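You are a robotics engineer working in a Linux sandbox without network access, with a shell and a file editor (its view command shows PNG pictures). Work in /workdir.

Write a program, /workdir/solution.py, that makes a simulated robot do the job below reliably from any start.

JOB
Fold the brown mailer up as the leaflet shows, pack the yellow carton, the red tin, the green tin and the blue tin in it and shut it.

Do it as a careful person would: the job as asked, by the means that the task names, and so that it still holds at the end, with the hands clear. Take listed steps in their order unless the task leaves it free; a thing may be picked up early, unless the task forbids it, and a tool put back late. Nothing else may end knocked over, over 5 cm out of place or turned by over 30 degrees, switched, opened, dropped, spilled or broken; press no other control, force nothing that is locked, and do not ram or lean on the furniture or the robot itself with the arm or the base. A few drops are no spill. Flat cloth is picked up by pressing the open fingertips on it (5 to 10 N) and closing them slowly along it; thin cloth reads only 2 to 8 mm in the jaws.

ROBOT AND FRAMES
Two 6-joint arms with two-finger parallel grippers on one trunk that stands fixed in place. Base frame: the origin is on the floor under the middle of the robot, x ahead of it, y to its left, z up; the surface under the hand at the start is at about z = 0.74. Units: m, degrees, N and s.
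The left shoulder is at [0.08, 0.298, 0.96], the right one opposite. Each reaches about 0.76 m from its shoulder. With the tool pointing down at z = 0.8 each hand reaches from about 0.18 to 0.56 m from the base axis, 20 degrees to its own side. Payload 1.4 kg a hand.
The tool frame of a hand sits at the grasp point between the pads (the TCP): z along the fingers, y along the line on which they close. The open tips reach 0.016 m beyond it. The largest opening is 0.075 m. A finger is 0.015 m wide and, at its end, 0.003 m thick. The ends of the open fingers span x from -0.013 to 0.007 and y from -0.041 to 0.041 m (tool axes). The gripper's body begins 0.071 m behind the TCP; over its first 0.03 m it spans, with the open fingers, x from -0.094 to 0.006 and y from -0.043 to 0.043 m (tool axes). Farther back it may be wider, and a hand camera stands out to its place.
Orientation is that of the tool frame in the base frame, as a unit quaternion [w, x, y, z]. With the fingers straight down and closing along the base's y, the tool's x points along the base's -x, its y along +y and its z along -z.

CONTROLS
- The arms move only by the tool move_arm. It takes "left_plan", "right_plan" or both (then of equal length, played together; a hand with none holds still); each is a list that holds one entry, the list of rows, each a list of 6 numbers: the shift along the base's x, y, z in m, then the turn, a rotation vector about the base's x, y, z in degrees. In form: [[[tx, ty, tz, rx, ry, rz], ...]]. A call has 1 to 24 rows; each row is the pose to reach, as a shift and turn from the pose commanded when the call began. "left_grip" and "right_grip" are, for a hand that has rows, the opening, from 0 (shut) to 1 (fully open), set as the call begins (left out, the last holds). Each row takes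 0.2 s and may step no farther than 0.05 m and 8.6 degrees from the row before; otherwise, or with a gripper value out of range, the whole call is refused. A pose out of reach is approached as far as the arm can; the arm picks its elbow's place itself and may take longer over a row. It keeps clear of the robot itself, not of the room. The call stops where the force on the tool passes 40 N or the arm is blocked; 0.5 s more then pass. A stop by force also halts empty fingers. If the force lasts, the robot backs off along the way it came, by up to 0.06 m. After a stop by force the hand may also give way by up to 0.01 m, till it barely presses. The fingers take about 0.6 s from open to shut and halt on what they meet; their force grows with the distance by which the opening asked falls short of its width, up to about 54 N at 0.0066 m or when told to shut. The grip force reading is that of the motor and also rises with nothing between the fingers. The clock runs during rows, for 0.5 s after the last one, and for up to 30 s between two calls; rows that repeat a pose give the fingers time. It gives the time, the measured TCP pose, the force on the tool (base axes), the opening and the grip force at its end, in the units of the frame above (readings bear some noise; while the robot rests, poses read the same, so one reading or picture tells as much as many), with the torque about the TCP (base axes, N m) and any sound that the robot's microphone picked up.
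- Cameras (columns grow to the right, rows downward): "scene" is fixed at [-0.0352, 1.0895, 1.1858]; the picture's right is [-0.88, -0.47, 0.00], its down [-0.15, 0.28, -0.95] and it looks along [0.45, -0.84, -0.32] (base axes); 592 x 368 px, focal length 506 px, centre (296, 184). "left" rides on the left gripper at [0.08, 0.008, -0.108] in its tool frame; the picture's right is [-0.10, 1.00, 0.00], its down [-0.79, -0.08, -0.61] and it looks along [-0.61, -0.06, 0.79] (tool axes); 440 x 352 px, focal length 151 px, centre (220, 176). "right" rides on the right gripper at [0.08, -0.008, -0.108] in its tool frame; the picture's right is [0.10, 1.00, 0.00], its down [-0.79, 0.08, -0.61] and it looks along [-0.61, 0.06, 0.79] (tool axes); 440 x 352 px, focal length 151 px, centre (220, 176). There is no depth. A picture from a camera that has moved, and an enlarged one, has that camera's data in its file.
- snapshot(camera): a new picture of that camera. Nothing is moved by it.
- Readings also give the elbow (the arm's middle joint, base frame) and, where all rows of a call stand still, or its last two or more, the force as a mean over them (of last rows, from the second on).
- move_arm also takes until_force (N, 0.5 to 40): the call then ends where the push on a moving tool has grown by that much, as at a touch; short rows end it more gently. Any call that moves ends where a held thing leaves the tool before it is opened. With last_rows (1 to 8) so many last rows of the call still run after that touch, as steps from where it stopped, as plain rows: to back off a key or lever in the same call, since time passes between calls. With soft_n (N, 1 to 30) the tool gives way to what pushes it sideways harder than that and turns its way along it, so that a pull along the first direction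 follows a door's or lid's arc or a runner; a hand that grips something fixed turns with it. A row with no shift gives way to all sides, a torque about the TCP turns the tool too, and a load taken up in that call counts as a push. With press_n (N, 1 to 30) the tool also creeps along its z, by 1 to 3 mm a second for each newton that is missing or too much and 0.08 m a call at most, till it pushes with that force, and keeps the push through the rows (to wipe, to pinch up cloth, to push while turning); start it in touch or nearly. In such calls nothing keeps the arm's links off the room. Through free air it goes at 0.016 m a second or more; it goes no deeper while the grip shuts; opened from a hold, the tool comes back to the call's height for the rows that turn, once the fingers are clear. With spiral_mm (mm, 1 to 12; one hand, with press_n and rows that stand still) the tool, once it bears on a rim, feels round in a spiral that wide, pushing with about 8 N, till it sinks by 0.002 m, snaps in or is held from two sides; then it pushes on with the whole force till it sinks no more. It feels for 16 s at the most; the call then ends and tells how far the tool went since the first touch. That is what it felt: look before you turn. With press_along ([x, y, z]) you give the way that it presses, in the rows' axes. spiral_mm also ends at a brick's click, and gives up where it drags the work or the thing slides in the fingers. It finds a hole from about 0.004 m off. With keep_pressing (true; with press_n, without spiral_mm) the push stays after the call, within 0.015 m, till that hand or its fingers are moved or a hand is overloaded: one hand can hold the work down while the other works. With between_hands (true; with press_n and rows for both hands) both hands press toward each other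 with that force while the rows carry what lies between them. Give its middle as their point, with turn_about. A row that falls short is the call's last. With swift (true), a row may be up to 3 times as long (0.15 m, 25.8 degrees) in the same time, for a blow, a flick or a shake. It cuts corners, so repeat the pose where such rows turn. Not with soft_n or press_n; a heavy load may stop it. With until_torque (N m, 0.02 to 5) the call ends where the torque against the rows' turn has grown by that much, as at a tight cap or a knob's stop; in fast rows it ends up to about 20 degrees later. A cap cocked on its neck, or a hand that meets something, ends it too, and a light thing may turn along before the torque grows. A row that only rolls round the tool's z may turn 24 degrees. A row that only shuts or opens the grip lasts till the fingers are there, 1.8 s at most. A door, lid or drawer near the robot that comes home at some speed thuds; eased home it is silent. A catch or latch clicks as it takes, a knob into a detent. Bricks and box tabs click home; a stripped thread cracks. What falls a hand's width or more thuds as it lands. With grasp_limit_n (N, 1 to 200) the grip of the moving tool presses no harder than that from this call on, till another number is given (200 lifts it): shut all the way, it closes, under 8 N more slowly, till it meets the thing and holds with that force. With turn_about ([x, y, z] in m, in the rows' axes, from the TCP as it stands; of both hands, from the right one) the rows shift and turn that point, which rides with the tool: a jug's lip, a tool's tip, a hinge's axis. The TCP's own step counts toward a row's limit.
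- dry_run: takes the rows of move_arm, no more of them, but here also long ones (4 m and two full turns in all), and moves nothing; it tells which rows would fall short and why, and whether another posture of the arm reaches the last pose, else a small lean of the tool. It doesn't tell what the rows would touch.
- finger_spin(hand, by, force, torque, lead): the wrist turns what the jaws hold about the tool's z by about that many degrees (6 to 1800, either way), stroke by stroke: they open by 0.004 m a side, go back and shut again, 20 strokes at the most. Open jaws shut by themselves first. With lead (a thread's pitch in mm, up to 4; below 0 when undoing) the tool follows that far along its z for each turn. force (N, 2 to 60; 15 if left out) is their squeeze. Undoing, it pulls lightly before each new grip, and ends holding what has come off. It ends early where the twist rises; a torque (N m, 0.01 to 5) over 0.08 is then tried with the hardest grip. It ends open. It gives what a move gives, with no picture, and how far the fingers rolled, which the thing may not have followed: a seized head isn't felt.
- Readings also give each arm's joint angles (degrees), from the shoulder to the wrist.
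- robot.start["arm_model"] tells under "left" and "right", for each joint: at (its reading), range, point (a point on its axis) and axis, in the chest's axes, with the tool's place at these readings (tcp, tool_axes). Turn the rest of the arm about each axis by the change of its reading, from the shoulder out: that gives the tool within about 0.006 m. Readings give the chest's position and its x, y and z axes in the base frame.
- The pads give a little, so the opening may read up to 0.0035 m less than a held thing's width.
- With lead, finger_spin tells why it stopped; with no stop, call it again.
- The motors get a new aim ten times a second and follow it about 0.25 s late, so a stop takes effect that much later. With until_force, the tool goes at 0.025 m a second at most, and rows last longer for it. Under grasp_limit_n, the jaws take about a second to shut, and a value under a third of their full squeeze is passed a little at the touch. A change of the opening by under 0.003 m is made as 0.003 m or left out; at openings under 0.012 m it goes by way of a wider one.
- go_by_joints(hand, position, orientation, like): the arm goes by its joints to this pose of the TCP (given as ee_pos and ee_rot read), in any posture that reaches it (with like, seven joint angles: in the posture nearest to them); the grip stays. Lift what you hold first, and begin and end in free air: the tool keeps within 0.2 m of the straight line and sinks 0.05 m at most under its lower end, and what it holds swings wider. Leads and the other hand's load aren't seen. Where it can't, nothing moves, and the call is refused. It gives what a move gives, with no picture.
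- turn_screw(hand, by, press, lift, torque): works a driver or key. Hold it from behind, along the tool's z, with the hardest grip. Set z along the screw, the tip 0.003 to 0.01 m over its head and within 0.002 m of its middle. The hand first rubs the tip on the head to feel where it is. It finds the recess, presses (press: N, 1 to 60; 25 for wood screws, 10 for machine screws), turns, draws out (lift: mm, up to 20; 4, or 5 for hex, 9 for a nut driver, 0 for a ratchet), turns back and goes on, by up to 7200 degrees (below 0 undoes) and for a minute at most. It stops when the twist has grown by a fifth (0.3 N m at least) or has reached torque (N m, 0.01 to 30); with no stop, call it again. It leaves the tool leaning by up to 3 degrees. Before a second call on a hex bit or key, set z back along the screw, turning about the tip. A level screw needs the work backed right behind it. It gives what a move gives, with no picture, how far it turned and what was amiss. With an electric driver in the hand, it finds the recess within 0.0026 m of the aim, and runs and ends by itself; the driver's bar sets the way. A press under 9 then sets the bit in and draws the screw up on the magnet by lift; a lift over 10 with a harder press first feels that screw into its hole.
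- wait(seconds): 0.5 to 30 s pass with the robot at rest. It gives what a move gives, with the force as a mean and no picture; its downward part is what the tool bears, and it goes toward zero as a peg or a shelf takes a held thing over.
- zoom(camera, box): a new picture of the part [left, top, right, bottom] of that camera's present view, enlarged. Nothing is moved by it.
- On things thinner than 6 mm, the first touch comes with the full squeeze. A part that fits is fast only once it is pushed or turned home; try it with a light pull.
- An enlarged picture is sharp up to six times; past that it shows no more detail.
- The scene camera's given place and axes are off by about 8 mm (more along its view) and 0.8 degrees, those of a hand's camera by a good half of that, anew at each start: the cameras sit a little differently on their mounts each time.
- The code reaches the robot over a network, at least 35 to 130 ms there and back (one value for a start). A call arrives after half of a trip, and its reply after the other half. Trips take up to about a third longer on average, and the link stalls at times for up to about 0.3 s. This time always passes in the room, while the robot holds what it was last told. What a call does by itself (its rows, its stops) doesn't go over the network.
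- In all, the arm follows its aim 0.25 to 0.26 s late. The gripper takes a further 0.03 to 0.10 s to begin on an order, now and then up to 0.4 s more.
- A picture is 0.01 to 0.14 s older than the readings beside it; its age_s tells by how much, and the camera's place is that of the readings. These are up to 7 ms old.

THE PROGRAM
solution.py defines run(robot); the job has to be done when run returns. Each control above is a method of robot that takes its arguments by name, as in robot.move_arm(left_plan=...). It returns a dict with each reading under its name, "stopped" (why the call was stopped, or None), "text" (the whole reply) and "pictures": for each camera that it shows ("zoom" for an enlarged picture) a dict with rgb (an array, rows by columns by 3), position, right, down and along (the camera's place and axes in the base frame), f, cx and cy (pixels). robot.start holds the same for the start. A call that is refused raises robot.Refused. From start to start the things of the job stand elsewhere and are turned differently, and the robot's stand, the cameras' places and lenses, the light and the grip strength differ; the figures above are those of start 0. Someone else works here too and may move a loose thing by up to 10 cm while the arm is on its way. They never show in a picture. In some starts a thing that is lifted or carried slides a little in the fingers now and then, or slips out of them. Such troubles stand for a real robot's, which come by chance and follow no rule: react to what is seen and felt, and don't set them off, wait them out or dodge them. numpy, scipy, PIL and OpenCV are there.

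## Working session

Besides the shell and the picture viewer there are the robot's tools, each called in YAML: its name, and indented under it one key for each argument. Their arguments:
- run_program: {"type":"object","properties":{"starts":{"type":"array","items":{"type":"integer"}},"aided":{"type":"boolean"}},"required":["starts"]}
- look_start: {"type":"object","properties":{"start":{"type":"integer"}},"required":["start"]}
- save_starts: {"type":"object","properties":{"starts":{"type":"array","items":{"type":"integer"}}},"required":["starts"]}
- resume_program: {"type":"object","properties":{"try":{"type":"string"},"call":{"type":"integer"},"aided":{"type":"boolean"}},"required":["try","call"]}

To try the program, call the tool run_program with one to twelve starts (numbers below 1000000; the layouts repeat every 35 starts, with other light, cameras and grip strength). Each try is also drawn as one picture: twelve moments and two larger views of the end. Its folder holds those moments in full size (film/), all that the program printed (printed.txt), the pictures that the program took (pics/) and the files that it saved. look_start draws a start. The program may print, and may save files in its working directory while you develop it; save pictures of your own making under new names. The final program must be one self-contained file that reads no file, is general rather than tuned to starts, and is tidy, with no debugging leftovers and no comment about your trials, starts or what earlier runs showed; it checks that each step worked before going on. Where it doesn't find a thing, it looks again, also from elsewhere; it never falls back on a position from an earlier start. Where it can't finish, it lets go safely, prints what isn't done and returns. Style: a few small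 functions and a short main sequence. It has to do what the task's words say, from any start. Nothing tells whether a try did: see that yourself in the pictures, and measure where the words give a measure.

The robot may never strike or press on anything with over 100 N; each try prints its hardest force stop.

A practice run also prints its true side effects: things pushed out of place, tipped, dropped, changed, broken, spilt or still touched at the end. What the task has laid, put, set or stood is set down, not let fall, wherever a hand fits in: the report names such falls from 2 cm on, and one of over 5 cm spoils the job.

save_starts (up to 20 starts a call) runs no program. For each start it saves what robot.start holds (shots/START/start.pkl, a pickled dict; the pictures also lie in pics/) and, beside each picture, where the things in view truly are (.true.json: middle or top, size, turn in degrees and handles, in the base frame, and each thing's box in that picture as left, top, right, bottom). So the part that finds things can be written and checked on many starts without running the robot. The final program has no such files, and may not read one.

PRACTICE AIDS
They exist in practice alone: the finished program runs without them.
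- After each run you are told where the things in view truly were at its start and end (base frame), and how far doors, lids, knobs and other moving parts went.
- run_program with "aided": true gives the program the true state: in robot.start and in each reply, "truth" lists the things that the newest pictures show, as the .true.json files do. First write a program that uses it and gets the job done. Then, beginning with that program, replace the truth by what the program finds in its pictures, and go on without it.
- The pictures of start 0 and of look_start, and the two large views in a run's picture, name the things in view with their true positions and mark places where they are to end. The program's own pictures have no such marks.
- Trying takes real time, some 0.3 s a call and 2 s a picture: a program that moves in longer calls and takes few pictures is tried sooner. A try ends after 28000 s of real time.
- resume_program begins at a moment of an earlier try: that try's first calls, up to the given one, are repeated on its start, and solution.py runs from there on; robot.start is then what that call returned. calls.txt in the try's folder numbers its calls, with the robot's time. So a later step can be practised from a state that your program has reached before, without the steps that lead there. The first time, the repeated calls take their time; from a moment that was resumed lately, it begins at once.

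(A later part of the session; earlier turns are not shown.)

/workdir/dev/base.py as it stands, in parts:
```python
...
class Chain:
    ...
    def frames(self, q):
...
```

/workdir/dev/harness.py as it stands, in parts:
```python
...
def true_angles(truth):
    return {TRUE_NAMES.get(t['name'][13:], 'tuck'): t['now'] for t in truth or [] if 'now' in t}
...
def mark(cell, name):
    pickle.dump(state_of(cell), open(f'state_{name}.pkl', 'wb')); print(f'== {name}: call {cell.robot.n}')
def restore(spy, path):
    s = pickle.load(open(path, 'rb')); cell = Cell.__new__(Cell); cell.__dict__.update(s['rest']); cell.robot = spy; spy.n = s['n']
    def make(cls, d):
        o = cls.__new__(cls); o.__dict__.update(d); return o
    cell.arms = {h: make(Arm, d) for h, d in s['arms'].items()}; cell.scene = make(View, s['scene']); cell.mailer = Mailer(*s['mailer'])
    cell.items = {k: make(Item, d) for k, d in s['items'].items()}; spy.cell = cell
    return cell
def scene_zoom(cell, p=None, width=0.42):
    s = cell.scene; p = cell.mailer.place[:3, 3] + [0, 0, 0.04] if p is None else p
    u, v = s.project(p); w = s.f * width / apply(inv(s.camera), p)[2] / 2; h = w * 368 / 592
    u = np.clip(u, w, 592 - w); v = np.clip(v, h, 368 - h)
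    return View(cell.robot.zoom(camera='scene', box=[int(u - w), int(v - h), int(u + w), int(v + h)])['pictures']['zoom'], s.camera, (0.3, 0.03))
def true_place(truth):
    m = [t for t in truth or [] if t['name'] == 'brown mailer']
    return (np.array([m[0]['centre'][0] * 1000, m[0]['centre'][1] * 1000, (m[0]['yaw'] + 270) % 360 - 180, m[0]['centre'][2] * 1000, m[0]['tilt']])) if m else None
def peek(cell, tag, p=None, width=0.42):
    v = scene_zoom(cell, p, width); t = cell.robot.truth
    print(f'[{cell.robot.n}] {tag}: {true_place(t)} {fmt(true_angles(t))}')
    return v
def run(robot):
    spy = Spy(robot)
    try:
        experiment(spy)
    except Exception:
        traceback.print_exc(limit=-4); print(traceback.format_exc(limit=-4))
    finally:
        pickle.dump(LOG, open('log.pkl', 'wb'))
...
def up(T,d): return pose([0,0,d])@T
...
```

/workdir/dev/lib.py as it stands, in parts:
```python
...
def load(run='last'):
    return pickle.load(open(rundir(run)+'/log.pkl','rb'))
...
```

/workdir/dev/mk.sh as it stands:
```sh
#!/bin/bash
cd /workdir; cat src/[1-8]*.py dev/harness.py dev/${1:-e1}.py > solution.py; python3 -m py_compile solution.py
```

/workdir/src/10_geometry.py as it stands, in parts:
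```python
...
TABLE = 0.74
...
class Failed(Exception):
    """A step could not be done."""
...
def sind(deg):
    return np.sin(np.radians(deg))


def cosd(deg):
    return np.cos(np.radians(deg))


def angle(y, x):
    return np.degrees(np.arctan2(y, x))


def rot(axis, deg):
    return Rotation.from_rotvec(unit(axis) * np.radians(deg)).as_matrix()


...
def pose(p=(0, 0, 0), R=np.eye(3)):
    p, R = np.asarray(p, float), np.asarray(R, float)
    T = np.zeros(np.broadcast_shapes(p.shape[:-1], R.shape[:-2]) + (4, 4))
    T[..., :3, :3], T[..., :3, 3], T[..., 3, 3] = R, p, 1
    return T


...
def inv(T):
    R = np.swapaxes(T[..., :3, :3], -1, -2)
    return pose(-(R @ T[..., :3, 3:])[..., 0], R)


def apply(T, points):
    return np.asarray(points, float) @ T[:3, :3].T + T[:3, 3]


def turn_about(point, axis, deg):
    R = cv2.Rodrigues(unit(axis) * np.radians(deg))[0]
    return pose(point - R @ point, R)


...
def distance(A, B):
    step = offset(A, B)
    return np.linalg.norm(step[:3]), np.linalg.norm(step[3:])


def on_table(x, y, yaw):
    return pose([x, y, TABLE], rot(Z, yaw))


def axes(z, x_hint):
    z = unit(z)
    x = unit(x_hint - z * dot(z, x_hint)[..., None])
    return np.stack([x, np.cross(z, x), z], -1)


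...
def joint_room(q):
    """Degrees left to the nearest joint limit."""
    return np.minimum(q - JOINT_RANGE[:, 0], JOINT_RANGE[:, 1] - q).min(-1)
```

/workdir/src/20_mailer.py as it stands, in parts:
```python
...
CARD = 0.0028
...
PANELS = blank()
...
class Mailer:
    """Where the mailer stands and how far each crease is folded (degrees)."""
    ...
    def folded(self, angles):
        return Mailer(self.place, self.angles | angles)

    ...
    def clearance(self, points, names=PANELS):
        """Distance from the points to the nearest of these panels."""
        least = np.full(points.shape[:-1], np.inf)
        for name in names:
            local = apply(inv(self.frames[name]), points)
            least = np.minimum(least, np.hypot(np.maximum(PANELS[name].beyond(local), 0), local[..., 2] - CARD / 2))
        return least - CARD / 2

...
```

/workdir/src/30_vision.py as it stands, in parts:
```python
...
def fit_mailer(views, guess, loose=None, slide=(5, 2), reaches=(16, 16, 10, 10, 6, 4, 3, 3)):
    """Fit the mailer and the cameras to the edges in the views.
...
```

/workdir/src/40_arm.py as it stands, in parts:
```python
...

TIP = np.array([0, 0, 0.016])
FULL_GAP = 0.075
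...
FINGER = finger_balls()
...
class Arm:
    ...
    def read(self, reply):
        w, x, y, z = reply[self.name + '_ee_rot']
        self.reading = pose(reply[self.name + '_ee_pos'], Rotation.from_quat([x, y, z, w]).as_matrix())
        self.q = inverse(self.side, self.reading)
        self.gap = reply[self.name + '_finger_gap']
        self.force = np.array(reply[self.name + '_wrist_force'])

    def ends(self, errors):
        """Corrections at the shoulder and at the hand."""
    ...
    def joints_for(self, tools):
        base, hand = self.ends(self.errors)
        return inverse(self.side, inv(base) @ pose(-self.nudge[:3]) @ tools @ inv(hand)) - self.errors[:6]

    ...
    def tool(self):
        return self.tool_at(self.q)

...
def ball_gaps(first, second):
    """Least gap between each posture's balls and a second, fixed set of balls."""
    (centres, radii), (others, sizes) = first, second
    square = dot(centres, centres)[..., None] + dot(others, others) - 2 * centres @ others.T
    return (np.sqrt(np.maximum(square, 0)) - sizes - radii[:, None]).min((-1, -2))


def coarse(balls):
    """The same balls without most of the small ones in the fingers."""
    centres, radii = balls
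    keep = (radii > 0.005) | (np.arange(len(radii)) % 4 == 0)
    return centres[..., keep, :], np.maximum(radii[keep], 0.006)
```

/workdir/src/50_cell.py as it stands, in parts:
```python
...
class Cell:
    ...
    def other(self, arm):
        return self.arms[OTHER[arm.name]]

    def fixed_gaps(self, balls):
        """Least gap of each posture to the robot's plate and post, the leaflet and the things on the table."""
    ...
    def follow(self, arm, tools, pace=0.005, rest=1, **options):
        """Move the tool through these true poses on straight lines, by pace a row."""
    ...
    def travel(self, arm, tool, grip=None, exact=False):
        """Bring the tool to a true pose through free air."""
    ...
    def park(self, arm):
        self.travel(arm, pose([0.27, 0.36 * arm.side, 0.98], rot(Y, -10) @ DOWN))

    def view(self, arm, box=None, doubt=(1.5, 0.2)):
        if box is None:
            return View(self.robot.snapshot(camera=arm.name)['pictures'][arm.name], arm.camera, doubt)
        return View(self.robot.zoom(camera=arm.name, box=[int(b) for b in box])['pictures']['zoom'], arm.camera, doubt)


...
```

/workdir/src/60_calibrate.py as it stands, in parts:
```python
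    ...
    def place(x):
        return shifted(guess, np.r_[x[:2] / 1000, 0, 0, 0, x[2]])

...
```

```bash
cd /workdir && sed -i 's/^TIP = np.array(\[0, 0, 0.016\])/TIP, TIP_HALF = np.array([-0.001, 0, 0.016]), np.array([0.008, 0.003, 0])/' src/40_arm.py && cat > src/70_strokes.py <<'EOF'


# ---------------------------------------------------------------- planning strokes

def all_orientations():
    ways = [-Z] + [sind(tilt) * (cosd(to) * X + sind(to) * Y) - cosd(tilt) * Z
                   for tilt in range(12, 100, 12) for to in np.linspace(0, 360, int(26 * sind(tilt)) + 1, endpoint=False)]
    return np.array([axes(way, np.cross(way, [0.01, 1, 0.02])) @ rot(Z, spin) for way in ways for spin in range(0, 360, 20)])


ORIENTATIONS = all_orientations()


def touch(R, point, normal, tip=TIP):
    """Tool poses that lay the fingertips on a surface at this point; the normal points to the fingers' side."""
    return pose(point + (np.abs(normal @ R) @ TIP_HALF)[..., None] * normal - R @ tip, R)


def moved(tools, shift):
    return pose(shift) @ tools


class Stroke:
    """A way of one tool, with the shape that the mailer has at each of its poses."""

    def __init__(self, arm, tools, shapes, gap, score):
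        self.arm, self.tools, self.shapes, self.gap, self.score = arm, tools, shapes, gap, score

    def balls(self):
        centres, radii = coarse(self.arm.balls(self.arm.joints_for(self.tools), self.gap))
        return centres.reshape(-1, 3), np.tile(radii, len(centres))


def rank(cell, arm, ways, shapes, gap=0, cost=0, touched=(), beside=None, count=1, depth=0.03):
    """The best of these ways (choices by steps by poses): within reach, with room all round, and cheap.

    The last `depth` of the fingers may meet the table and the touched panels. beside holds balls to keep clear of.
    """
    joints = arm.joints_for(ways)
    reach = joint_room(joints).min(1) - np.maximum(np.abs(np.diff(joints, axis=1)).max((1, 2), initial=0) - 60, 0)
    cost = cost + np.zeros(len(ways)) + np.maximum(15 - reach, 0) * 0.5
    keep = np.flatnonzero(reach > 3)
    keep = keep[np.argsort(cost[keep] + cell.random.random(len(keep)))][:900]
    room = np.full(len(keep), 0.012)
    for step in np.argsort(np.arange(len(shapes)) % 3, kind='stable'):
        centres, radii = balls = arm.balls(joints[keep, step], gap)
        far = np.r_[np.tile(FINGER[:, 2], 2), np.full(len(radii) - 2 * len(FINGER), -1)] < TIP[2] - depth
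        rest = [name for name in PANELS if name not in touched]
        gaps = [cell.fixed_gaps(balls), (centres[:, far, 2] - TABLE - radii[far]).min(1),
                (shapes[step].clearance(centres[:, far], touched) - radii[far]).min(1),
                (shapes[step].clearance(centres, rest) - radii).min(1)]
        if beside is not None:
            gaps.append((ball_gaps(coarse(balls), beside) - 0.012) / 2)
        room = np.min([room] + gaps, 0)
        keep, room = keep[room > 0], room[room > 0]
        if not len(keep):
            return []
    scores = room * 1000 - cost[keep]
    return [Stroke(arm, ways[keep[i]], shapes, gap, scores[i]) for i in np.argsort(-scores)[:count]]


def best(strokes, what):
    if not strokes:
        raise Failed(f'no way to {what}')
    return max(strokes, key=lambda stroke: stroke.score)


def press_down(cell, arm, tool, force):
    """From just above, press the fingertips down at this pose. Returns how far below it the arm then aims."""
    depth = 0.003
    for _ in range(4):
        cell.follow(arm, [moved(tool, -depth * Z)], pace=0.006)
        if arm.force[2] > force - 2:
            return depth
        depth += np.clip((force - arm.force[2]) / 2500, 0.001, 0.005)
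    return depth


def holds_beside(cell, stroke, places):
    """Ways for the other hand to hold the base down all through a stroke."""
    arm, mailer = cell.other(stroke.arm), stroke.shapes[0]
    turns = ORIENTATIONS[ORIENTATIONS[:, 2, 2] < -0.6]
    tools = np.concatenate([touch(turns, apply(mailer.place, [u, v, CARD]), Z) for u, v in places])
    tools = tools[cell.random.permutation(len(tools))[:4000]]
    shapes = stroke.shapes[::-1][::3]
    flat = [name for name in PANELS if mailer.frames[name][2, 2] > 0.999 and shapes[0].frames[name][2, 2] > 0.999]
    return rank(cell, arm, np.repeat(tools[:, None], len(shapes), 1), shapes, touched=flat, beside=stroke.balls(), depth=0.02)


def with_hold(cell, strokes, places, what):
    """The best pair of one of these strokes and a hold by the other hand."""
    pairs = []
    for stroke in sorted(strokes, key=lambda stroke: -stroke.score):
        if pairs and stroke.score + 11 < max(pairs, key=lambda pair: pair[0])[0]:
            break
        pairs += [(stroke.score + hold.score, stroke, hold) for hold in holds_beside(cell, stroke, places)]
    if not pairs:
        raise Failed(f'no way to {what}')
    return max(pairs, key=lambda pair: pair[0])[1:]


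def hold_down(cell, hold):
    cell.travel(hold.arm, moved(hold.tools[0], 0.012 * Z), 0, exact=True)
    press_down(cell, hold.arm, hold.tools[0], 12)


def let_go(cell, arm, lift=0.02):
    cell.follow(arm, [moved(arm.tool, lift * Z)], pace=0.02)


def pry_ways(cell, arm, name, width, alongs, roll):
    """Ways to pinch a flat panel between its edge and the card behind its crease, and to roll it up."""
    mailer = cell.mailer
    out, axis = mailer.way(name, PANELS[name].out), mailer.way(name, PANELS[name].axis)
    rolls = np.linspace(-2, roll, 5)
    ways, cost = [], []
    for along in alongs:
        for lean in range(-40, 41, 10):
            for sign in (1, -1):
                level = rot(out, lean) @ axes(-Z, np.cross(sign * out, -Z))
                point, tip = mailer.point(name, along, width - 0.0715, CARD / 2), TIP - sign * (FULL_GAP / 2 + 0.002) * Y
                start = touch(level, point, Z, tip)
                ways.append([turn_about(point, axis, a) @ start for a in rolls])
                cost.append(abs(lean) / 10 + abs(along) * 20 + (40 - roll) / 2)
    shapes = [mailer.folded({name: max(a, 0) * 1.1}) for a in rolls]
    return rank(cell, arm, np.array(ways), shapes, FULL_GAP, np.array(cost), list(PANELS), depth=0.02)


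def pry_up(cell, name, width, alongs):
    """Give a flat panel a lasting bend, so that a finger fits under it."""
    stroke = best([way for arm in cell.arms.values() for roll in (40, 34, 28)
                   for way in pry_ways(cell, arm, name, width, alongs, roll)], 'pry up the ' + name)
    arm, tools = stroke.arm, stroke.tools
    print('pry', name, arm.name, stroke.score, distance(tools[0], tools[-1])[1], tools[0][:3, 2])
    cell.park(cell.other(arm))
    cell.travel(arm, moved(tools[0], 0.012 * Z), FULL_GAP, exact=True)
    tools = moved(tools, -press_down(cell, arm, tools[0], 18) * Z)
    cell.follow(arm, tools[:1], grip=0.055, rest=4, grasp_limit_n=9)
    print(arm.force, arm.gap)
    inward = -np.sign(tools[0][:3, 1] @ cell.mailer.way(name, PANELS[name].out))
    why = cell.follow(arm, tools[1:] @ pose(inward * (FULL_GAP - arm.gap) / 2 * Y), pace=0.006)
    print(arm.force, arm.gap, why)
    peek(cell, 'rolled')
    cell.follow(arm, [tools[-1]], grip=FULL_GAP, rest=2, grasp_limit_n=200)
    cell.follow(arm, [arm.tool @ pose(-0.03 * Z)], pace=0.01)
EOF
cat > dev/e2.py <<'EOF'
def arc_ways(cell, arm, name, a0, a1, r, alongs, keep):
    M=cell.mailer; shapes=[M.folded({name:a}) for a in np.linspace(a0,a1,9)]
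    R=ORIENTATIONS[keep]; ways=[]
    for along in alongs:
        steps=[touch(R,s.point(name,along,r,-CARD/2),s.way(name,-Z)) for s in shapes]
        steps=[moved(steps[0],0.022*M.way(name,PANELS[name].out)*[1,1,0])]+steps
        ways.append(np.stack(steps,1))
    ways=np.concatenate(ways)
    low=apply(ways[0,0],TIP)[2]
    return rank(cell,arm,ways,[M]+shapes,0,0,[name],count=4)
def experiment(spy):
    cell = restore(spy,'/workdir/runs/012_start14/state_held.pkl')
    L,Rr=cell.arms['left'],cell.arms['right']
    cell.follow(L,[up(L.tool,0.05)],pace=0.02)
    t=time.time()
    pry_up(cell,'front',0.0646,[-0.06,-0.03,0.03,0.06])
    peek(cell,'pried'); print(time.time()-t)
    mark(cell,'pried')
    for a1 in (60,90,105,120):
        cell.mailer=cell.mailer.folded({'front':true_angles(spy.truth)['front']})
        a0=cell.mailer.angles['front']-6
        keep=(ORIENTATIONS[:,:,2]@cell.mailer.place[:3,0]>0.35)&(ORIENTATIONS[:,2,2]<-0.5)
        t=time.time()
        strokes=[s for arm in cell.arms.values() for s in arc_ways(cell,arm,'front',a0,a1,0.052,[-0.05,0.05],keep)]
        s,h=with_hold(cell,strokes,[(u,v) for u in (0,0.03) for v in (-0.07,-0.035,0,0.035,0.07)],'x')
        print(time.time()-t,s.arm.name,s.score,h.score,s.tools[0][:3,2],h.tools[0][:3,2])
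        cell.park(s.arm); hold_down(cell,h)
        cell.travel(s.arm,s.tools[0],0,exact=True); f0=s.arm.force
        why=cell.follow(s.arm,s.tools[1:],pace=0.008,rest=2); print(why,f0,s.arm.force)
        peek(cell,f'pushed {a1}')
        n=max(2,int(35/((a1-a0)/8)))
        cell.follow(s.arm,s.tools[::-1][1:n+1],pace=0.008); peek(cell,'back'); cell.mailer=cell.mailer.folded({'front':true_angles(spy.truth)['front']})
        let_go(cell,h.arm); cell.park(s.arm); peek(cell,'free')
        mark(cell,f'f{a1}')
EOF
dev/mk.sh e2
```

```text
(no output)
```

resume_program:
  try: "012_start14"
  call: 59
  aided: true

```text
start 14: the program ran to its end; ended at 144 s after 13 calls; force stops 0; side effects: none; picture: runs/017_start14/film.png
truly, at the start (base frame, m): brown mailer middle [0.372, 0.043, 0.741], turned -92.0 degrees; yellow carton middle [0.529, -0.175, 0.751], turned -54.0 degrees; brown mailer inside top [0.376, 0.043, 0.743], turned -92.0 degrees; red tin middle [0.313, 0.359, 0.75], turned 120.0 degrees; green tin middle [0.526, 0.245, 0.75], turned -123.0 degrees; blue tin middle [0.27, -0.25, 0.75], turned -76.0 degrees; brown mailer right front ear middle [0.272, -0.082, 0.741], turned to -0.0 degrees (shut 90.0, open 0.0); brown mailer right outer wall middle [0.367, -0.093, 0.741], turned to 0.0 degrees (shut 90.0, open 0.0); brown mailer front wall middle [0.276, 0.047, 0.741], turned to 0.0 degrees (shut 90.0, open 0.0); brown mailer right wall top middle [0.365, -0.129, 0.741], turned to 0.0 degrees (shut 90.0, open 0.0); brown mailer right inner wall middle [0.364, -0.164, 0.741], turned to 0.0 degrees (shut 90.0, open 0.0); brown mailer left front ear middle [0.282, 0.175, 0.741], turned to -0.0 degrees (shut 90.0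, open 0.0); brown mailer left outer wall middle [0.378, 0.179, 0.741], turned to 0.0 degrees (shut 90.0, open 0.0); brown mailer left wall top middle [0.379, 0.215, 0.741], turned to 0.0 degrees (shut 90.0, open 0.0); brown mailer right back ear middle [0.462, -0.089, 0.741], turned to 0.0 degrees (shut 90.0, open 0.0); brown mailer left inner wall middle [0.381, 0.25, 0.741], turned to 0.0 degrees (shut 90.0, open 0.0)
truly, at the end (base frame, m): brown mailer middle [0.394, 0.017, 0.742], turned -92.0 degrees; yellow carton middle [0.529, -0.175, 0.751], turned -54.0 degrees; brown mailer inside top [0.398, 0.017, 0.743], turned -92.0 degrees; red tin middle [0.313, 0.359, 0.75], turned 120.0 degrees; green tin middle [0.526, 0.245, 0.75], turned -123.0 degrees; blue tin middle [0.27, -0.25, 0.75], turned -76.0 degrees; brown mailer front wall middle [0.297, 0.019, 0.742], turned to 0.0 degrees (shut 90.0, open 0.0); brown mailer right front ear middle [0.295, -0.109, 0.742], turned to 0.0 degrees (shut 90.0, open 0.0); brown mailer right outer wall middle [0.39, -0.119, 0.742], turned to 0.1 degrees (shut 90.0, open 0.0); brown mailer right wall top middle [0.389, -0.155, 0.742], turned to -0.0 degrees (shut 90.0, open 0.0); brown mailer back wall middle [0.49, 0.014, 0.742], turned to -0.0 degrees (shut 90.0, open 0.0); brown mailer right inner wall middle [0.388, -0.19, 0.742], turned to -0.0 degrees (shut 90.0, open 0.0); brown mailer left front ear middle [0.302, 0.148, 0.742], turned to 0.0 degrees (shut 90.0, open 0.0); brown mailer right back ear middle [0.485, -0.115, 0.742], turned to 0.0 degrees (shut 90.0, open 0.0); brown mailer left outer wall middle [0.397, 0.153, 0.742], turned to 0.0 degrees (shut 90.0, open 0.0); brown mailer left wall top middle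 [0.398, 0.189, 0.742], turned to 0.0 degrees (shut 90.0, open 0.0)
truly, parts that move: brown mailer right front ear turns from 90 (shut) to 0 (open) degrees: -0 at the start, -0 to -0 on the way, 0 at the end; brown mailer right outer wall turns from 90 (shut) to 0 (open) degrees: 0 at the start, 0 to 0.1 on the way, 0.1 at the end; brown mailer front wall turns from 90 (shut) to 0 (open) degrees: 0 at the start, 0 to 0 on the way, 0 at the end; brown mailer right wall top turns from 90 (shut) to 0 (open) degrees: 0 at the start, 0 to 0 on the way, -0 at the end; brown mailer right inner wall turns from 90 (shut) to 0 (open) degrees: 0 at the start, 0 to 0 on the way, -0 at the end; brown mailer left front ear turns from 90 (shut) to 0 (open) degrees: -0 at the start, -0 to -0 on the way, 0 at the end; brown mailer left outer wall turns from 90 (shut) to 0 (open) degrees: 0 at the start, 0 to 0 on the way, 0 at the end; brown mailer left wall top turns from 90 (shut) to 0 (open) degrees: 0 at the start, 0 to 0 on the way, 0 at the end
pry front right 9.4 41.99999999999999 [ 0.   0.3 -0.9]
[-1.7 -2.7 17.1] 0.0679
[1.4 1.3 2.5] 0.0536 None
[69] rolled: [394.  17.  -2. 742.   0.] 
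[72] pried: [394.  17.  -2. 742.   0.] 
17.787189722061157
== pried: call 72
Traceback (most recent call last):
  File "solution.py", line 966, in run
    experiment(spy)
    ~~~~~~~~~~^^^^^
  File "solution.py", line 1014, in experiment
    s,h=with_hold(cell,strokes,[(u,v) for u in (0,0.03) for v in (-0.07,-0.035,0,0.035,0.07)],'x')
        ~~~~~~~~~^^^^^^^^^^^^^^^^^^^^^^^^^^^^^^^^^^^^^^^^^^^^^^^^^^^^^^^^^^^^^^^^^^^^^^^^^^^^^^^^^
  File "solution.py", line 859, in with_hold
    raise Failed(f'no way to {what}')
<run_path>.Failed: no way to x
Traceback (most recent call last):
  File "solution.py", line 966, in run
    experiment(spy)
    ~~~~~~~~~~^^^^^
  File "solution.py", line 1014, in experiment
    s,h=with_hold(cell,strokes,[(u,v) for u in (0,0.03) for v in (-0.07,-0.035,0,0.035,0.07)],'x')
        ~~~~~~~~~^^^^^^^^^^^^^^^^^^^^^^^^^^^^^^^^^^^^^^^^^^^^^^^^^^^^^^^^^^^^^^^^^^^^^^^^^^^^^^^^^
  File "solution.py", line 859, in with_hold
    raise Failed(f'no way to {what}')
<run_path>.Failed: no way to x
```

```bash
cd /workdir && cat > dev/e3.py <<'EOF'
def experiment(spy):
    cell = restore(spy,'/workdir/runs/012_start14/state_held.pkl')
    L,Rr=cell.arms['left'],cell.arms['right']
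    cell.follow(L,[up(L.tool,0.05)],pace=0.02); cell.park(L)
    mailer=cell.mailer; name='front'; arm=Rr; M=mailer.place
    out, axis = mailer.way(name, PANELS[name].out), mailer.way(name, PANELS[name].axis)
    for lean in (0,-20):
      for a in (-7,-4.5,-2,0.5,3):
        sign=1
        level = rot(out, lean) @ axes(-Z, np.cross(sign * out, -Z))
        if joint_room(arm.joints_for(pose(M[:3,3],level)))<0: sign=-1; level = rot(out, lean) @ axes(-Z, np.cross(sign * out, -Z))
        point=mailer.point(name,0.03,0.0646-0.0715+0.0395,0)
        T=turn_about(point,axis,a)@touch(level,point,Z)
        cell.travel(arm,up(T,0.012),FULL_GAP,exact=True)
        def st():
            tips=[apply(inv(M)@arm.tool,TIP+s*sign*0.039*Y)[2]*1000 for s in (1,-1)]
            return f'out {tips[0]:.1f} in {tips[1]:.1f} roll {np.degrees(np.arcsin(sign*arm.tool[2,1])):.1f} F {arm.force[2]:.0f} tq {np.array(cell.reply["right_wrist_torque"])@axis:.2f}'
        o=[st()]
        for d in (0.003,0.007,0.011):
            cell.follow(arm,[up(T,-d)],pace=0.005,rest=2); o.append(st())
            if arm.force[2]>24: break
        print(lean,a,T[:3,2],' | '.join(o))
        cell.follow(arm,[up(T,0.012)],pace=0.02)
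EOF
dev/mk.sh e3
```

```text
(no output)
```

resume_program:
  try: "012_start14"
  call: 59
  aided: true

```text
start 14: the program ran to its end; ended at 215 s after 74 calls; force stops 0; side effects: none; picture: runs/018_start14/film.png
truly, at the start (base frame, m): brown mailer middle [0.372, 0.043, 0.741], turned -92.0 degrees; yellow carton middle [0.529, -0.175, 0.751], turned -54.0 degrees; brown mailer inside top [0.376, 0.043, 0.743], turned -92.0 degrees; red tin middle [0.313, 0.359, 0.75], turned 120.0 degrees; green tin middle [0.526, 0.245, 0.75], turned -123.0 degrees; blue tin middle [0.27, -0.25, 0.75], turned -76.0 degrees; brown mailer right front ear middle [0.272, -0.082, 0.741], turned to -0.0 degrees (shut 90.0, open 0.0); brown mailer right outer wall middle [0.367, -0.093, 0.741], turned to 0.0 degrees (shut 90.0, open 0.0); brown mailer front wall middle [0.276, 0.047, 0.741], turned to 0.0 degrees (shut 90.0, open 0.0); brown mailer right wall top middle [0.365, -0.129, 0.741], turned to 0.0 degrees (shut 90.0, open 0.0); brown mailer right inner wall middle [0.364, -0.164, 0.741], turned to 0.0 degrees (shut 90.0, open 0.0); brown mailer left front ear middle [0.282, 0.175, 0.741], turned to -0.0 degrees (shut 90.0, open 0.0); brown mailer left outer wall middle [0.378, 0.179, 0.741], turned to 0.0 degrees (shut 90.0, open 0.0); brown mailer left wall top middle [0.379, 0.215, 0.741], turned to 0.0 degrees (shut 90.0, open 0.0); brown mailer right back ear middle [0.462, -0.089, 0.741], turned to 0.0 degrees (shut 90.0, open 0.0); brown mailer left inner wall middle [0.381, 0.25, 0.741], turned to 0.0 degrees (shut 90.0, open 0.0)
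truly, at the end (base frame, m): brown mailer middle [0.394, 0.016, 0.742], turned -91.0 degrees; yellow carton middle [0.529, -0.175, 0.751], turned -54.0 degrees; brown mailer inside top [0.398, 0.016, 0.743], turned -91.0 degrees; red tin middle [0.313, 0.359, 0.75], turned 120.0 degrees; green tin middle [0.526, 0.245, 0.75], turned -123.0 degrees; blue tin middle [0.27, -0.25, 0.75], turned -76.0 degrees; brown mailer front wall middle [0.298, 0.019, 0.742], turned to 0.0 degrees (shut 90.0, open 0.0); brown mailer left front ear middle [0.302, 0.147, 0.742], turned to 0.0 degrees (shut 90.0, open 0.0); brown mailer left outer wall middle [0.397, 0.152, 0.742], turned to 0.0 degrees (shut 90.0, open 0.0); brown mailer right front ear middle [0.295, -0.11, 0.742], turned to 0.0 degrees (shut 90.0, open 0.0); brown mailer left wall top middle [0.398, 0.188, 0.742], turned to -0.0 degrees (shut 90.0, open 0.0); brown mailer right outer wall middle [0.39, -0.12, 0.742], turned to 0.0 degrees (shut 90.0, open 0.0); brown mailer back wall middle [0.491, 0.014, 0.742], turned to -0.0 degrees (shut 90.0, open 0.0); brown mailer left inner wall middle [0.399, 0.224, 0.742], turned to -0.0 degrees (shut 90.0, open 0.0); brown mailer right wall top middle [0.39, -0.155, 0.742], turned to -0.0 degrees (shut 90.0, open 0.0); brown mailer left back ear middle [0.492, 0.143, 0.742], turned to 0.0 degrees (shut 90.0, open 0.0)
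truly, parts that move: brown mailer right front ear turns from 90 (shut) to 0 (open) degrees: -0 at the start, -0 to -0 on the way, 0 at the end; brown mailer right outer wall turns from 90 (shut) to 0 (open) degrees: 0 at the start, 0 to 0 on the way, 0 at the end; brown mailer front wall turns from 90 (shut) to 0 (open) degrees: 0 at the start, 0 to 0 on the way, 0 at the end; brown mailer right wall top turns from 90 (shut) to 0 (open) degrees: 0 at the start, 0 to 0 on the way, -0 at the end; brown mailer right inner wall turns from 90 (shut) to 0 (open) degrees: 0 at the start, 0 to 0 on the way, -0 at the end; brown mailer left front ear turns from 90 (shut) to 0 (open) degrees: -0 at the start, -0 to -0 on the way, 0 at the end; brown mailer left outer wall turns from 90 (shut) to 0 (open) degrees: 0 at the start, 0 to 0 on the way, 0 at the end; brown mailer left wall top turns from 90 (shut) to 0 (open) degrees: 0 at the start, 0 to 0 on the way, -0 at the end
0 -7 [ 0.1 -0.  -1. ] out 9.1 in 18.2 roll -6.7 F 0 tq 0.04 | out -0.2 in 8.9 roll -6.7 F 12 tq 0.61 | out -1.1 in 8.1 roll -6.8 F 18 tq 0.72 | out -2.0 in 7.0 roll -6.6 F 24 tq 0.98
0 -4.5 [ 0.1 -0.  -1. ] out 9.9 in 16.6 roll -4.9 F 1 tq -0.06 | out -0.0 in 6.4 roll -4.8 F 10 tq 0.28 | out -0.9 in 5.7 roll -4.8 F 15 tq 0.54 | out -1.7 in 4.9 roll -4.8 F 21 tq 0.85
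0 -2 [ 0. -0. -1.] out 11.5 in 14.9 roll -2.5 F 0 tq -0.06 | out 0.3 in 3.5 roll -2.4 F 6 tq 0.24 | out -0.6 in 2.4 roll -2.2 F 13 tq 0.55 | out -1.3 in 1.4 roll -2.0 F 19 tq 0.67
0 0.5 [-0.  0. -1.] out 13.1 in 13.4 roll -0.2 F 1 tq -0.03 | out 2.6 in 2.2 roll 0.2 F 7 tq -0.21 | out 1.6 in 1.3 roll 0.2 F 14 tq -0.36 | out 0.6 in 0.5 roll 0.1 F 17 tq -0.48
0 3 [-0.1  0.  -1. ] out 14.7 in 11.3 roll 2.5 F -0 tq -0.03 | out 5.4 in 2.2 roll 2.4 F 7 tq -0.12 | out 4.3 in 1.4 roll 2.1 F 12 tq -0.36 | out 3.4 in 0.7 roll 2.0 F 17 tq -0.51
-20 -7 [ 0.1  0.3 -0.9] out 12.2 in 21.2 roll -6.7 F 3 tq 0.06 | out 1.9 in 10.6 roll -6.4 F 16 tq 0.58 | out 0.8 in 9.1 roll -6.1 F 23 tq 0.90 | out -1.2 in 6.4 roll -5.6 F 30 tq 1.18
-20 -4.5 [ 0.1  0.3 -0.9] out 11.5 in 18.0 roll -4.8 F -1 tq -0.05 | out 1.9 in 8.0 roll -4.5 F 13 tq 0.46 | out 1.2 in 6.8 roll -4.1 F 19 tq 0.71 | out 0.1 in 5.2 roll -3.8 F 28 tq 1.12
-20 -2 [ 0.   0.3 -0.9] out 15.0 in 18.2 roll -2.3 F 2 tq 0.02 | out 2.4 in 5.3 roll -2.1 F 9 tq 0.30 | out 1.4 in 3.9 roll -1.9 F 17 tq 0.45 | out 0.6 in 3.1 roll -1.8 F 25 tq 0.68
-20 0.5 [ 0.   0.3 -0.9] out 16.2 in 15.9 roll 0.2 F 1 tq -0.01 | out 4.9 in 4.5 roll 0.3 F 9 tq -0.19 | out 3.6 in 3.1 roll 0.3 F 17 tq -0.52 | out 2.8 in 2.3 roll 0.4 F 23 tq -0.62
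-20 3 [-0.   0.3 -0.9] out 18.5 in 14.5 roll 2.9 F 2 tq -0.02 | out 8.0 in 4.1 roll 2.9 F 14 tq -0.28 | out 6.8 in 2.8 roll 2.9 F 20 tq -0.53 | out 5.5 in 2.0 roll 2.6 F 27 tq -0.81
```

```bash
cd /workdir && python3 - <<'EOF'
import re
p='src/40_arm.py'; s=open(p).read()
s=s.replace("""        self.force = np.array(reply[self.name + '_wrist_force'])
""","""        self.force = np.array(reply[self.name + '_wrist_force'])
        self.torque = np.array(reply[self.name + '_wrist_torque'])
""")
open(p,'w').write(s)
p='src/70_strokes.py'; s=open(p).read()
i=s.index('def pry_up')
s=s[:i]+'''def load_inner_finger(cell, arm, tool, axis):
    """With both open fingertips pressed down, roll the hand till the one on the card just bears the load."""
    lever = arm.torque @ axis / arm.force[2]
    for way in (-1, 1):
        for _ in range(8):
            if (lever > 0.005) if way < 0 else (lever < -0.012):
                break
            tool = turn_about(apply(tool, TIP), axis, 0.4 * way) @ tool
            cell.follow(arm, [tool])
            lever = arm.torque @ axis / max(arm.force[2], 5)
            print('  lever', way, round(lever * 1000), arm.force[2])
    return tool


def pry_up(cell, name, width, alongs):
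    """Give a flat panel a lasting bend, so that a finger fits under it."""
    stroke = best([way for arm in cell.arms.values() for roll in (40, 34, 28)
                   for way in pry_ways(cell, arm, name, width, alongs, roll)], 'pry up the ' + name)
    arm, tools = stroke.arm, stroke.tools
    print('pry', name, arm.name, stroke.score, distance(tools[0], tools[-1])[1], tools[0][:3, 2])
    cell.park(cell.other(arm))
    cell.travel(arm, moved(tools[0], 0.012 * Z), FULL_GAP, exact=True)
    tools = moved(tools, -press_down(cell, arm, tools[0], 20) * Z)
    level = load_inner_finger(cell, arm, tools[0], cell.mailer.way(name, PANELS[name].axis))
    cell.follow(arm, [level], grip=0.05, rest=4, grasp_limit_n=9)
    print(arm.force, arm.gap)
    why = cell.follow(arm, tools[1:], pace=0.006)
    print(arm.force, arm.gap, why)
    peek(cell, 'rolled')
    cell.follow(arm, [tools[-1]], grip=FULL_GAP, rest=2, grasp_limit_n=200)
    cell.follow(arm, [arm.tool @ pose(-0.03 * Z)], pace=0.01)
'''
open(p,'w').write(s)
p='dev/harness.py'; s=open(p).read()
s=s.replace("""        traceback.print_exc(limit=-4); print(traceback.format_exc(limit=-4))""","""        print(traceback.format_exc(limit=-3))""")
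open(p,'w').write(s)
EOF
dev/mk.sh e2
```

```text
(no output)
```

resume_program:
  try: "012_start14"
  call: 59
  aided: true

```text
start 14: the program ran to its end; ended at 148 s after 17 calls; force stops 0; side effects: none; picture: runs/019_start14/film.png
truly, at the start (base frame, m): brown mailer middle [0.372, 0.043, 0.741], turned -92.0 degrees; yellow carton middle [0.529, -0.175, 0.751], turned -54.0 degrees; brown mailer inside top [0.376, 0.043, 0.743], turned -92.0 degrees; red tin middle [0.313, 0.359, 0.75], turned 120.0 degrees; green tin middle [0.526, 0.245, 0.75], turned -123.0 degrees; blue tin middle [0.27, -0.25, 0.75], turned -76.0 degrees; brown mailer right front ear middle [0.272, -0.082, 0.741], turned to -0.0 degrees (shut 90.0, open 0.0); brown mailer right outer wall middle [0.367, -0.093, 0.741], turned to 0.0 degrees (shut 90.0, open 0.0); brown mailer front wall middle [0.276, 0.047, 0.741], turned to 0.0 degrees (shut 90.0, open 0.0); brown mailer right wall top middle [0.365, -0.129, 0.741], turned to 0.0 degrees (shut 90.0, open 0.0); brown mailer right inner wall middle [0.364, -0.164, 0.741], turned to 0.0 degrees (shut 90.0, open 0.0); brown mailer left front ear middle [0.282, 0.175, 0.741], turned to -0.0 degrees (shut 90.0, open 0.0); brown mailer left outer wall middle [0.378, 0.179, 0.741], turned to 0.0 degrees (shut 90.0, open 0.0); brown mailer left wall top middle [0.379, 0.215, 0.741], turned to 0.0 degrees (shut 90.0, open 0.0); brown mailer right back ear middle [0.462, -0.089, 0.741], turned to 0.0 degrees (shut 90.0, open 0.0); brown mailer left inner wall middle [0.381, 0.25, 0.741], turned to 0.0 degrees (shut 90.0, open 0.0)
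truly, at the end (base frame, m): brown mailer middle [0.392, 0.017, 0.742], turned -92.0 degrees; yellow carton middle [0.529, -0.175, 0.751], turned -54.0 degrees; brown mailer inside top [0.396, 0.016, 0.743], turned -92.0 degrees; red tin middle [0.313, 0.359, 0.75], turned 120.0 degrees; green tin middle [0.526, 0.245, 0.75], turned -123.0 degrees; blue tin middle [0.27, -0.25, 0.75], turned -76.0 degrees; brown mailer front wall middle [0.296, 0.019, 0.742], turned to 0.2 degrees (shut 90.0, open 0.0); brown mailer right front ear middle [0.293, -0.109, 0.742], turned to 0.0 degrees (shut 90.0, open 0.0); brown mailer right outer wall middle [0.388, -0.119, 0.742], turned to 0.0 degrees (shut 90.0, open 0.0); brown mailer right wall top middle [0.387, -0.155, 0.742], turned to -0.0 degrees (shut 90.0, open 0.0); brown mailer back wall middle [0.488, 0.014, 0.742], turned to -0.0 degrees (shut 90.0, open 0.0); brown mailer right inner wall middle [0.386, -0.19, 0.742], turned to -0.0 degrees (shut 90.0, open 0.0); brown mailer right back ear middle [0.483, -0.115, 0.742], turned to 0.0 degrees (shut 90.0, open 0.0); brown mailer left front ear middle [0.3, 0.148, 0.742], turned to 0.0 degrees (shut 90.0, open 0.0); brown mailer left outer wall middle [0.396, 0.153, 0.742], turned to -0.0 degrees (shut 90.0, open 0.0); brown mailer left wall top middle [0.397, 0.188, 0.742], turned to 0.0 degrees (shut 90.0, open 0.0)
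truly, parts that move: brown mailer right front ear turns from 90 (shut) to 0 (open) degrees: -0 at the start, -0 to -0 on the way, 0 at the end; brown mailer right outer wall turns from 90 (shut) to 0 (open) degrees: 0 at the start, 0 to 0 on the way, 0 at the end; brown mailer front wall turns from 90 (shut) to 0 (open) degrees: 0 at the start, 0 to 0.2 on the way, 0.2 at the end; brown mailer right wall top turns from 90 (shut) to 0 (open) degrees: 0 at the start, 0 to 0 on the way, -0 at the end; brown mailer right inner wall turns from 90 (shut) to 0 (open) degrees: 0 at the start, 0 to 0 on the way, -0 at the end; brown mailer left front ear turns from 90 (shut) to 0 (open) degrees: -0 at the start, -0 to -0 on the way, 0 at the end; brown mailer left outer wall turns from 90 (shut) to 0 (open) degrees: 0 at the start, 0 to 0 on the way, -0 at the end; brown mailer left wall top turns from 90 (shut) to 0 (open) degrees: 0 at the start, 0 to 0 on the way, 0 at the end
pry front right 9.4 41.99999999999999 [ 0.   0.3 -0.9]
  lever 1 -6 21.0
  lever 1 -7 21.5
  lever 1 -33 20.2
[-3.3 -1.7 21.7] 0.0704
[-4.2 -1.7  2.9] 0.0495 None
[73] rolled: [391.  17.  -2. 742.   0.] 
[76] pried: [392.  17.  -2. 742.   0.] 
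20.080018281936646
== pried: call 76
Traceback (most recent call last):
  File "solution.py", line 981, in run
    experiment(spy)
    ~~~~~~~~~~^^^^^
  File "solution.py", line 1029, in experiment
    s,h=with_hold(cell,strokes,[(u,v) for u in (0,0.03) for v in (-0.07,-0.035,0,0.035,0.07)],'x')
        ~~~~~~~~~^^^^^^^^^^^^^^^^^^^^^^^^^^^^^^^^^^^^^^^^^^^^^^^^^^^^^^^^^^^^^^^^^^^^^^^^^^^^^^^^^
  File "solution.py", line 860, in with_hold
    raise Failed(f'no way to {what}')
<run_path>.Failed: no way to x
```

```bash
cd /workdir && cat >> dev/harness.py <<'EOF'
def tang(cell,name,c=None,w=0.2):
    scene_zoom(cell,c,w); return true_angles(cell.robot.truth).get(name)
def resync(cell,bias=np.array([-4,-1,-0.5])):
    p=true_place(cell.robot.truth)[:3]+bias; cell.mailer=Mailer(on_table(p[0]/1000,p[1]/1000,p[2]),cell.mailer.angles)
EOF
cat > dev/e3.py <<'EOF'
def experiment(spy):
    cell = restore(spy,'/workdir/runs/012_start14/state_held.pkl')
    L,Rr=cell.arms['left'],cell.arms['right']
    cell.follow(L,[up(L.tool,0.05)],pace=0.02); cell.park(L)
    name='front'; arm=Rr
    for lean,a,sq,pace,F in [(-20,-2,9,0.002,20),(-20,-1.2,9,0.002,20),(-20,-2,9,0.006,20),(-20,-2.8,9,0.002,20),(-20,-2,14,0.006,26),(0,-2,9,0.002,20),(0,-1.2,9,0.002,20),(0,-0.4,9,0.002,20),(0,-1.2,9,0.006,20),(0,-2.8,9,0.002,20)]:
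        mailer=cell.mailer; M=mailer.place
        out, axis = mailer.way(name, PANELS[name].out), mailer.way(name, PANELS[name].axis)
        sign=1
        level = rot(out, lean) @ axes(-Z, np.cross(sign * out, -Z))
        if joint_room(arm.joints_for(pose(M[:3,3],level)))<0: sign=-1; level = rot(out, lean) @ axes(-Z, np.cross(sign * out, -Z))
        point, tip = mailer.point(name, 0.03, 0.0646 - 0.0715, CARD / 2), TIP - sign * (FULL_GAP / 2 + 0.002) * Y
        def P(a): return turn_about(point,axis,a)@touch(level,point,Z,tip)
        cell.travel(arm,up(P(a),0.012),FULL_GAP,exact=True)
        d=press_down(cell,arm,P(a),F)
        def st():
            tips=[apply(inv(M)@arm.tool,TIP+s*sign*(arm.gap/2)*Y)*1000 for s in (1,-1)]
            return f'out {tips[0][0]:.1f},{tips[0][2]:.1f} in {tips[1][0]:.1f},{tips[1][2]:.1f} F {arm.force[2]:.0f} lev {arm.torque@axis/arm.force[2]*1000:.0f} gap {arm.gap*1000:.1f} g {cell.reply["right_gripper_force"]:.0f}'
        o=[st()]
        cell.follow(arm,[up(P(a),-d)],grip=0.05,rest=4,grasp_limit_n=sq); o.append(st())
        cell.follow(arm,[up(P(8),-d)],pace=pace); o.append(st())
        print((lean,a,sq,pace),'->',tang(cell,name,point),' | '.join(o))
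        cell.follow(arm,[up(P(0),-d)],pace=0.006)
        cell.follow(arm,[up(P(0),-d)],grip=FULL_GAP,rest=2)
        cell.follow(arm,[up(P(0),0.08)],pace=0.03)
        v=cell.view(arm); cell.mailer=fit_mailer([v],cell.mailer,slide=(3,1),reaches=(8,6,4,3,3))
EOF
dev/mk.sh e3
```

```text
(no output)
```

resume_program:
  try: "012_start14"
  call: 59
  aided: true

```text
start 14: the program ran to its end; ended at 321 s after 134 calls; force stops 0; side effects: none; picture: runs/020_start14/film.png
truly, at the start (base frame, m): brown mailer middle [0.372, 0.043, 0.741], turned -92.0 degrees; yellow carton middle [0.529, -0.175, 0.751], turned -54.0 degrees; brown mailer inside top [0.376, 0.043, 0.743], turned -92.0 degrees; red tin middle [0.313, 0.359, 0.75], turned 120.0 degrees; green tin middle [0.526, 0.245, 0.75], turned -123.0 degrees; blue tin middle [0.27, -0.25, 0.75], turned -76.0 degrees; brown mailer right front ear middle [0.272, -0.082, 0.741], turned to -0.0 degrees (shut 90.0, open 0.0); brown mailer right outer wall middle [0.367, -0.093, 0.741], turned to 0.0 degrees (shut 90.0, open 0.0); brown mailer front wall middle [0.276, 0.047, 0.741], turned to 0.0 degrees (shut 90.0, open 0.0); brown mailer right wall top middle [0.365, -0.129, 0.741], turned to 0.0 degrees (shut 90.0, open 0.0); brown mailer right inner wall middle [0.364, -0.164, 0.741], turned to 0.0 degrees (shut 90.0, open 0.0); brown mailer left front ear middle [0.282, 0.175, 0.741], turned to -0.0 degrees (shut 90.0, open 0.0); brown mailer left outer wall middle [0.378, 0.179, 0.741], turned to 0.0 degrees (shut 90.0, open 0.0); brown mailer left wall top middle [0.379, 0.215, 0.741], turned to 0.0 degrees (shut 90.0, open 0.0); brown mailer right back ear middle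 [0.462, -0.089, 0.741], turned to 0.0 degrees (shut 90.0, open 0.0); brown mailer left inner wall middle [0.381, 0.25, 0.741], turned to 0.0 degrees (shut 90.0, open 0.0)
truly, at the end (base frame, m): brown mailer middle [0.405, 0.016, 0.742], turned -93.0 degrees; yellow carton middle [0.532, -0.178, 0.751], turned -55.0 degrees; brown mailer inside top [0.409, 0.016, 0.743], turned -93.0 degrees; red tin middle [0.313, 0.359, 0.75], turned 120.0 degrees; green tin middle [0.526, 0.245, 0.75], turned -123.0 degrees; blue tin middle [0.27, -0.25, 0.75], turned -76.0 degrees; brown mailer front wall middle [0.309, 0.021, 0.742], turned to 0.0 degrees (shut 90.0, open 0.0); brown mailer left front ear middle [0.316, 0.149, 0.742], turned to 0.1 degrees (shut 90.0, open 0.0); brown mailer left outer wall middle [0.411, 0.152, 0.742], turned to 0.1 degrees (shut 90.0, open 0.0); brown mailer right front ear middle [0.304, -0.108, 0.742], turned to 0.3 degrees (shut 90.0, open 0.0); brown mailer left wall top middle [0.413, 0.188, 0.742], turned to -0.0 degrees (shut 90.0, open 0.0); brown mailer right outer wall middle [0.398, -0.12, 0.742], turned to 0.1 degrees (shut 90.0, open 0.0); brown mailer back wall middle [0.501, 0.011, 0.742], turned to -0.1 degrees (shut 90.0, open 0.0); brown mailer left inner wall middle [0.415, 0.223, 0.742], turned to -0.0 degrees (shut 90.0, open 0.0); brown mailer left back ear middle [0.506, 0.14, 0.742], turned to 0.0 degrees (shut 90.0, open 0.0); brown mailer right wall top middle [0.397, -0.156, 0.742], turned to -0.1 degrees (shut 90.0, open 0.0)
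truly, parts that move: brown mailer right front ear turns from 90 (shut) to 0 (open) degrees: -0 at the start, -0 to 0.4 on the way, 0.3 at the end; brown mailer right outer wall turns from 90 (shut) to 0 (open) degrees: 0 at the start, 0 to 0.4 on the way, 0.1 at the end; brown mailer front wall turns from 90 (shut) to 0 (open) degrees: 0 at the start, 0 to 11.3 on the way, 0 at the end; brown mailer right wall top turns from 90 (shut) to 0 (open) degrees: 0 at the start, -0.1 to 0 on the way, -0.1 at the end; brown mailer right inner wall turns from 90 (shut) to 0 (open) degrees: 0 at the start, 0 to 0 on the way, -0 at the end; brown mailer left front ear turns from 90 (shut) to 0 (open) degrees: -0 at the start, -0 to 0.1 on the way, 0.1 at the end; brown mailer left outer wall turns from 90 (shut) to 0 (open) degrees: 0 at the start, 0 to 0.2 on the way, 0.1 at the end; brown mailer left wall top turns from 90 (shut) to 0 (open) degrees: 0 at the start, 0 to 0 on the way, -0 at the end
(-20, -2, 9, 0.002) -> 10.0 out -134.5,1.1 in -59.7,3.8 F 18 lev 35 gap 74.9 g 0 | out -129.7,1.1 in -69.2,3.1 F 19 lev -10 gap 60.5 g 12 | out -128.2,12.6 in -68.5,4.2 F 14 lev -40 gap 60.3 g 11
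(-20, -1.2, 9, 0.002) -> 9.4 out -132.6,1.3 in -58.1,3.1 F 20 lev -24 gap 74.5 g 0 | out -129.4,1.3 in -61.2,3.4 F 20 lev 2 gap 68.2 g 6 | out -126.1,11.9 in -63.0,3.3 F 17 lev -38 gap 63.7 g 7
(-20, -2, 9, 0.006) -> 11.0 out -134.1,1.0 in -59.6,3.1 F 21 lev 13 gap 74.5 g 0 | out -131.4,1.1 in -62.9,3.2 F 20 lev 9 gap 68.6 g 7 | out -128.6,12.4 in -63.1,3.2 F 18 lev -39 gap 66.1 g 10
(-20, -2.8, 9, 0.002) -> 11.3 out -134.6,0.9 in -59.8,3.9 F 22 lev 35 gap 74.9 g 0 | out -131.0,1.1 in -65.1,3.4 F 20 lev 13 gap 65.9 g 6 | out -128.1,12.8 in -65.2,3.7 F 15 lev -41 gap 63.5 g 9
(-20, -2, 14, 0.006) -> 10.7 out -134.5,0.4 in -60.0,2.3 F 26 lev 13 gap 74.5 g 0 | out -132.0,0.3 in -62.5,2.3 F 28 lev 4 gap 69.5 g 9 | out -128.8,11.9 in -61.1,2.6 F 21 lev -40 gap 68.4 g 13
(0, -2, 9, 0.002) -> 10.0 out -133.9,-1.3 in -59.4,0.9 F 19 lev 15 gap 74.5 g 0 | out -130.9,-1.5 in -63.3,0.8 F 20 lev 12 gap 67.7 g 7 | out -129.4,9.7 in -65.3,1.2 F 15 lev -45 gap 64.6 g 7
(0, -1.2, 9, 0.002) -> 9.4 out -133.5,-1.3 in -58.9,0.9 F 17 lev 4 gap 74.7 g 0 | out -129.4,-1.4 in -61.3,0.7 F 19 lev 7 gap 68.2 g 6 | out -128.2,8.6 in -63.1,0.8 F 15 lev -44 gap 65.5 g 8
(0, -0.4, 9, 0.002) -> 9.3 out -133.0,-0.9 in -58.5,0.6 F 18 lev -28 gap 74.5 g 0 | out -127.9,-1.3 in -59.5,0.5 F 18 lev -18 gap 68.4 g 11 | out -127.2,8.5 in -59.6,1.1 F 14 lev -47 gap 68.0 g 9
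(0, -1.2, 9, 0.006) -> 9.4 out -132.9,-1.3 in -58.1,0.8 F 19 lev 10 gap 74.9 g 0 | out -129.8,-1.4 in -61.3,0.7 F 20 lev 3 gap 68.6 g 6 | out -127.6,9.0 in -62.8,0.8 F 14 lev -44 gap 65.3 g 5
(0, -2.8, 9, 0.002) -> 10.1 out -134.3,-1.5 in -59.4,1.9 F 20 lev 38 gap 74.9 g 0 | out -129.9,-1.5 in -71.8,0.9 F 18 lev 6 gap 58.1 g 8 | out -128.7,10.3 in -71.2,2.2 F 15 lev -41 gap 58.1 g 8
```

```bash
cd /workdir && cat > dev/e3.py <<'EOF'
def trial(cell,arm,name,width,along,lean,back,sq,F,rolls,a=-1.2):
        mailer=cell.mailer; M=mailer.place
        out, axis = mailer.way(name, PANELS[name].out), mailer.way(name, PANELS[name].axis)
        point=mailer.point(name, along, -back, CARD / 2)
        def Ps(sign):
            level = rot(out, lean) @ axes(-Z, np.cross(sign * out, -Z)); tip=TIP - sign * (FULL_GAP / 2 + 0.002) * Y
            return lambda a: turn_about(point,axis,a)@touch(level,point,Z,tip)
        sign=max((1,-1),key=lambda s:joint_room(arm.joints_for(np.array([Ps(s)(0),Ps(s)(rolls[-1])]))).min()); P=Ps(sign)
        print(name,joint_room(arm.joints_for(np.array([P(r) for r in rolls]))))
        cell.travel(arm,up(P(a),0.012),FULL_GAP,exact=True)
        d=press_down(cell,arm,P(a),F)
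        h=mailer.point(name,0,0); 
        def st():
            tips=[apply(arm.tool,TIP+s*sign*(arm.gap/2)*Y)-h for s in (1,-1)]
            return f'out {tips[0]@out*1000:.1f},{tips[0][2]*1000:.1f} ({angle(tips[0][2],tips[0]@out):.1f}) in {tips[1]@out*1000:.1f},{tips[1][2]*1000:.1f} F {arm.force} lev {arm.torque@axis/arm.force[2]*1000:.0f} gap {arm.gap*1000:.1f} g {cell.reply[arm.name+"_gripper_force"]:.0f}'
        cell.follow(arm,[up(P(a),-d)],grip=0.05,rest=4,grasp_limit_n=sq); print(st())
        for r in rolls:
            why=cell.follow(arm,[up(P(r),-d)],pace=0.006); print(r,'->',tang(cell,name,point,0.25),st(),why)
            if arm.gap<0.052: break
        cell.follow(arm,[up(P(r-14),-d)],pace=0.006); print('back',tang(cell,name,point,0.25))
        cell.follow(arm,[up(P(r-14),-d)],grip=FULL_GAP,rest=2)
        cell.follow(arm,[up(P(r-14),0.08)],pace=0.03); x=tang(cell,name,point,0.25); print('rest',x)
        cell.mailer=cell.mailer.folded({name:x or 0})
        v=cell.view(arm); cell.mailer=fit_mailer([v],cell.mailer,slide=(3,1),reaches=(8,6,4,3,3))
def experiment(spy):
    cell = restore(spy,'/workdir/runs/012_start14/state_held.pkl')
    L,Rr=cell.arms['left'],cell.arms['right']
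    cell.follow(L,[up(L.tool,0.05)],pace=0.02); cell.park(L)
    R=[6,12,18,24,30,36,40]
    trial(cell,Rr,'front',0.0646,0.03,-20,0.007,9,20,R)
    trial(cell,Rr,'right inner',0.0633,0.0,0,0.008,9,20,R[:-2])
    cell.park(Rr)
    trial(cell,L,'left inner',0.0633,0.0,-20,0.008,14,26,R[:-2])
EOF
dev/mk.sh e3
```

```text
(no output)
```

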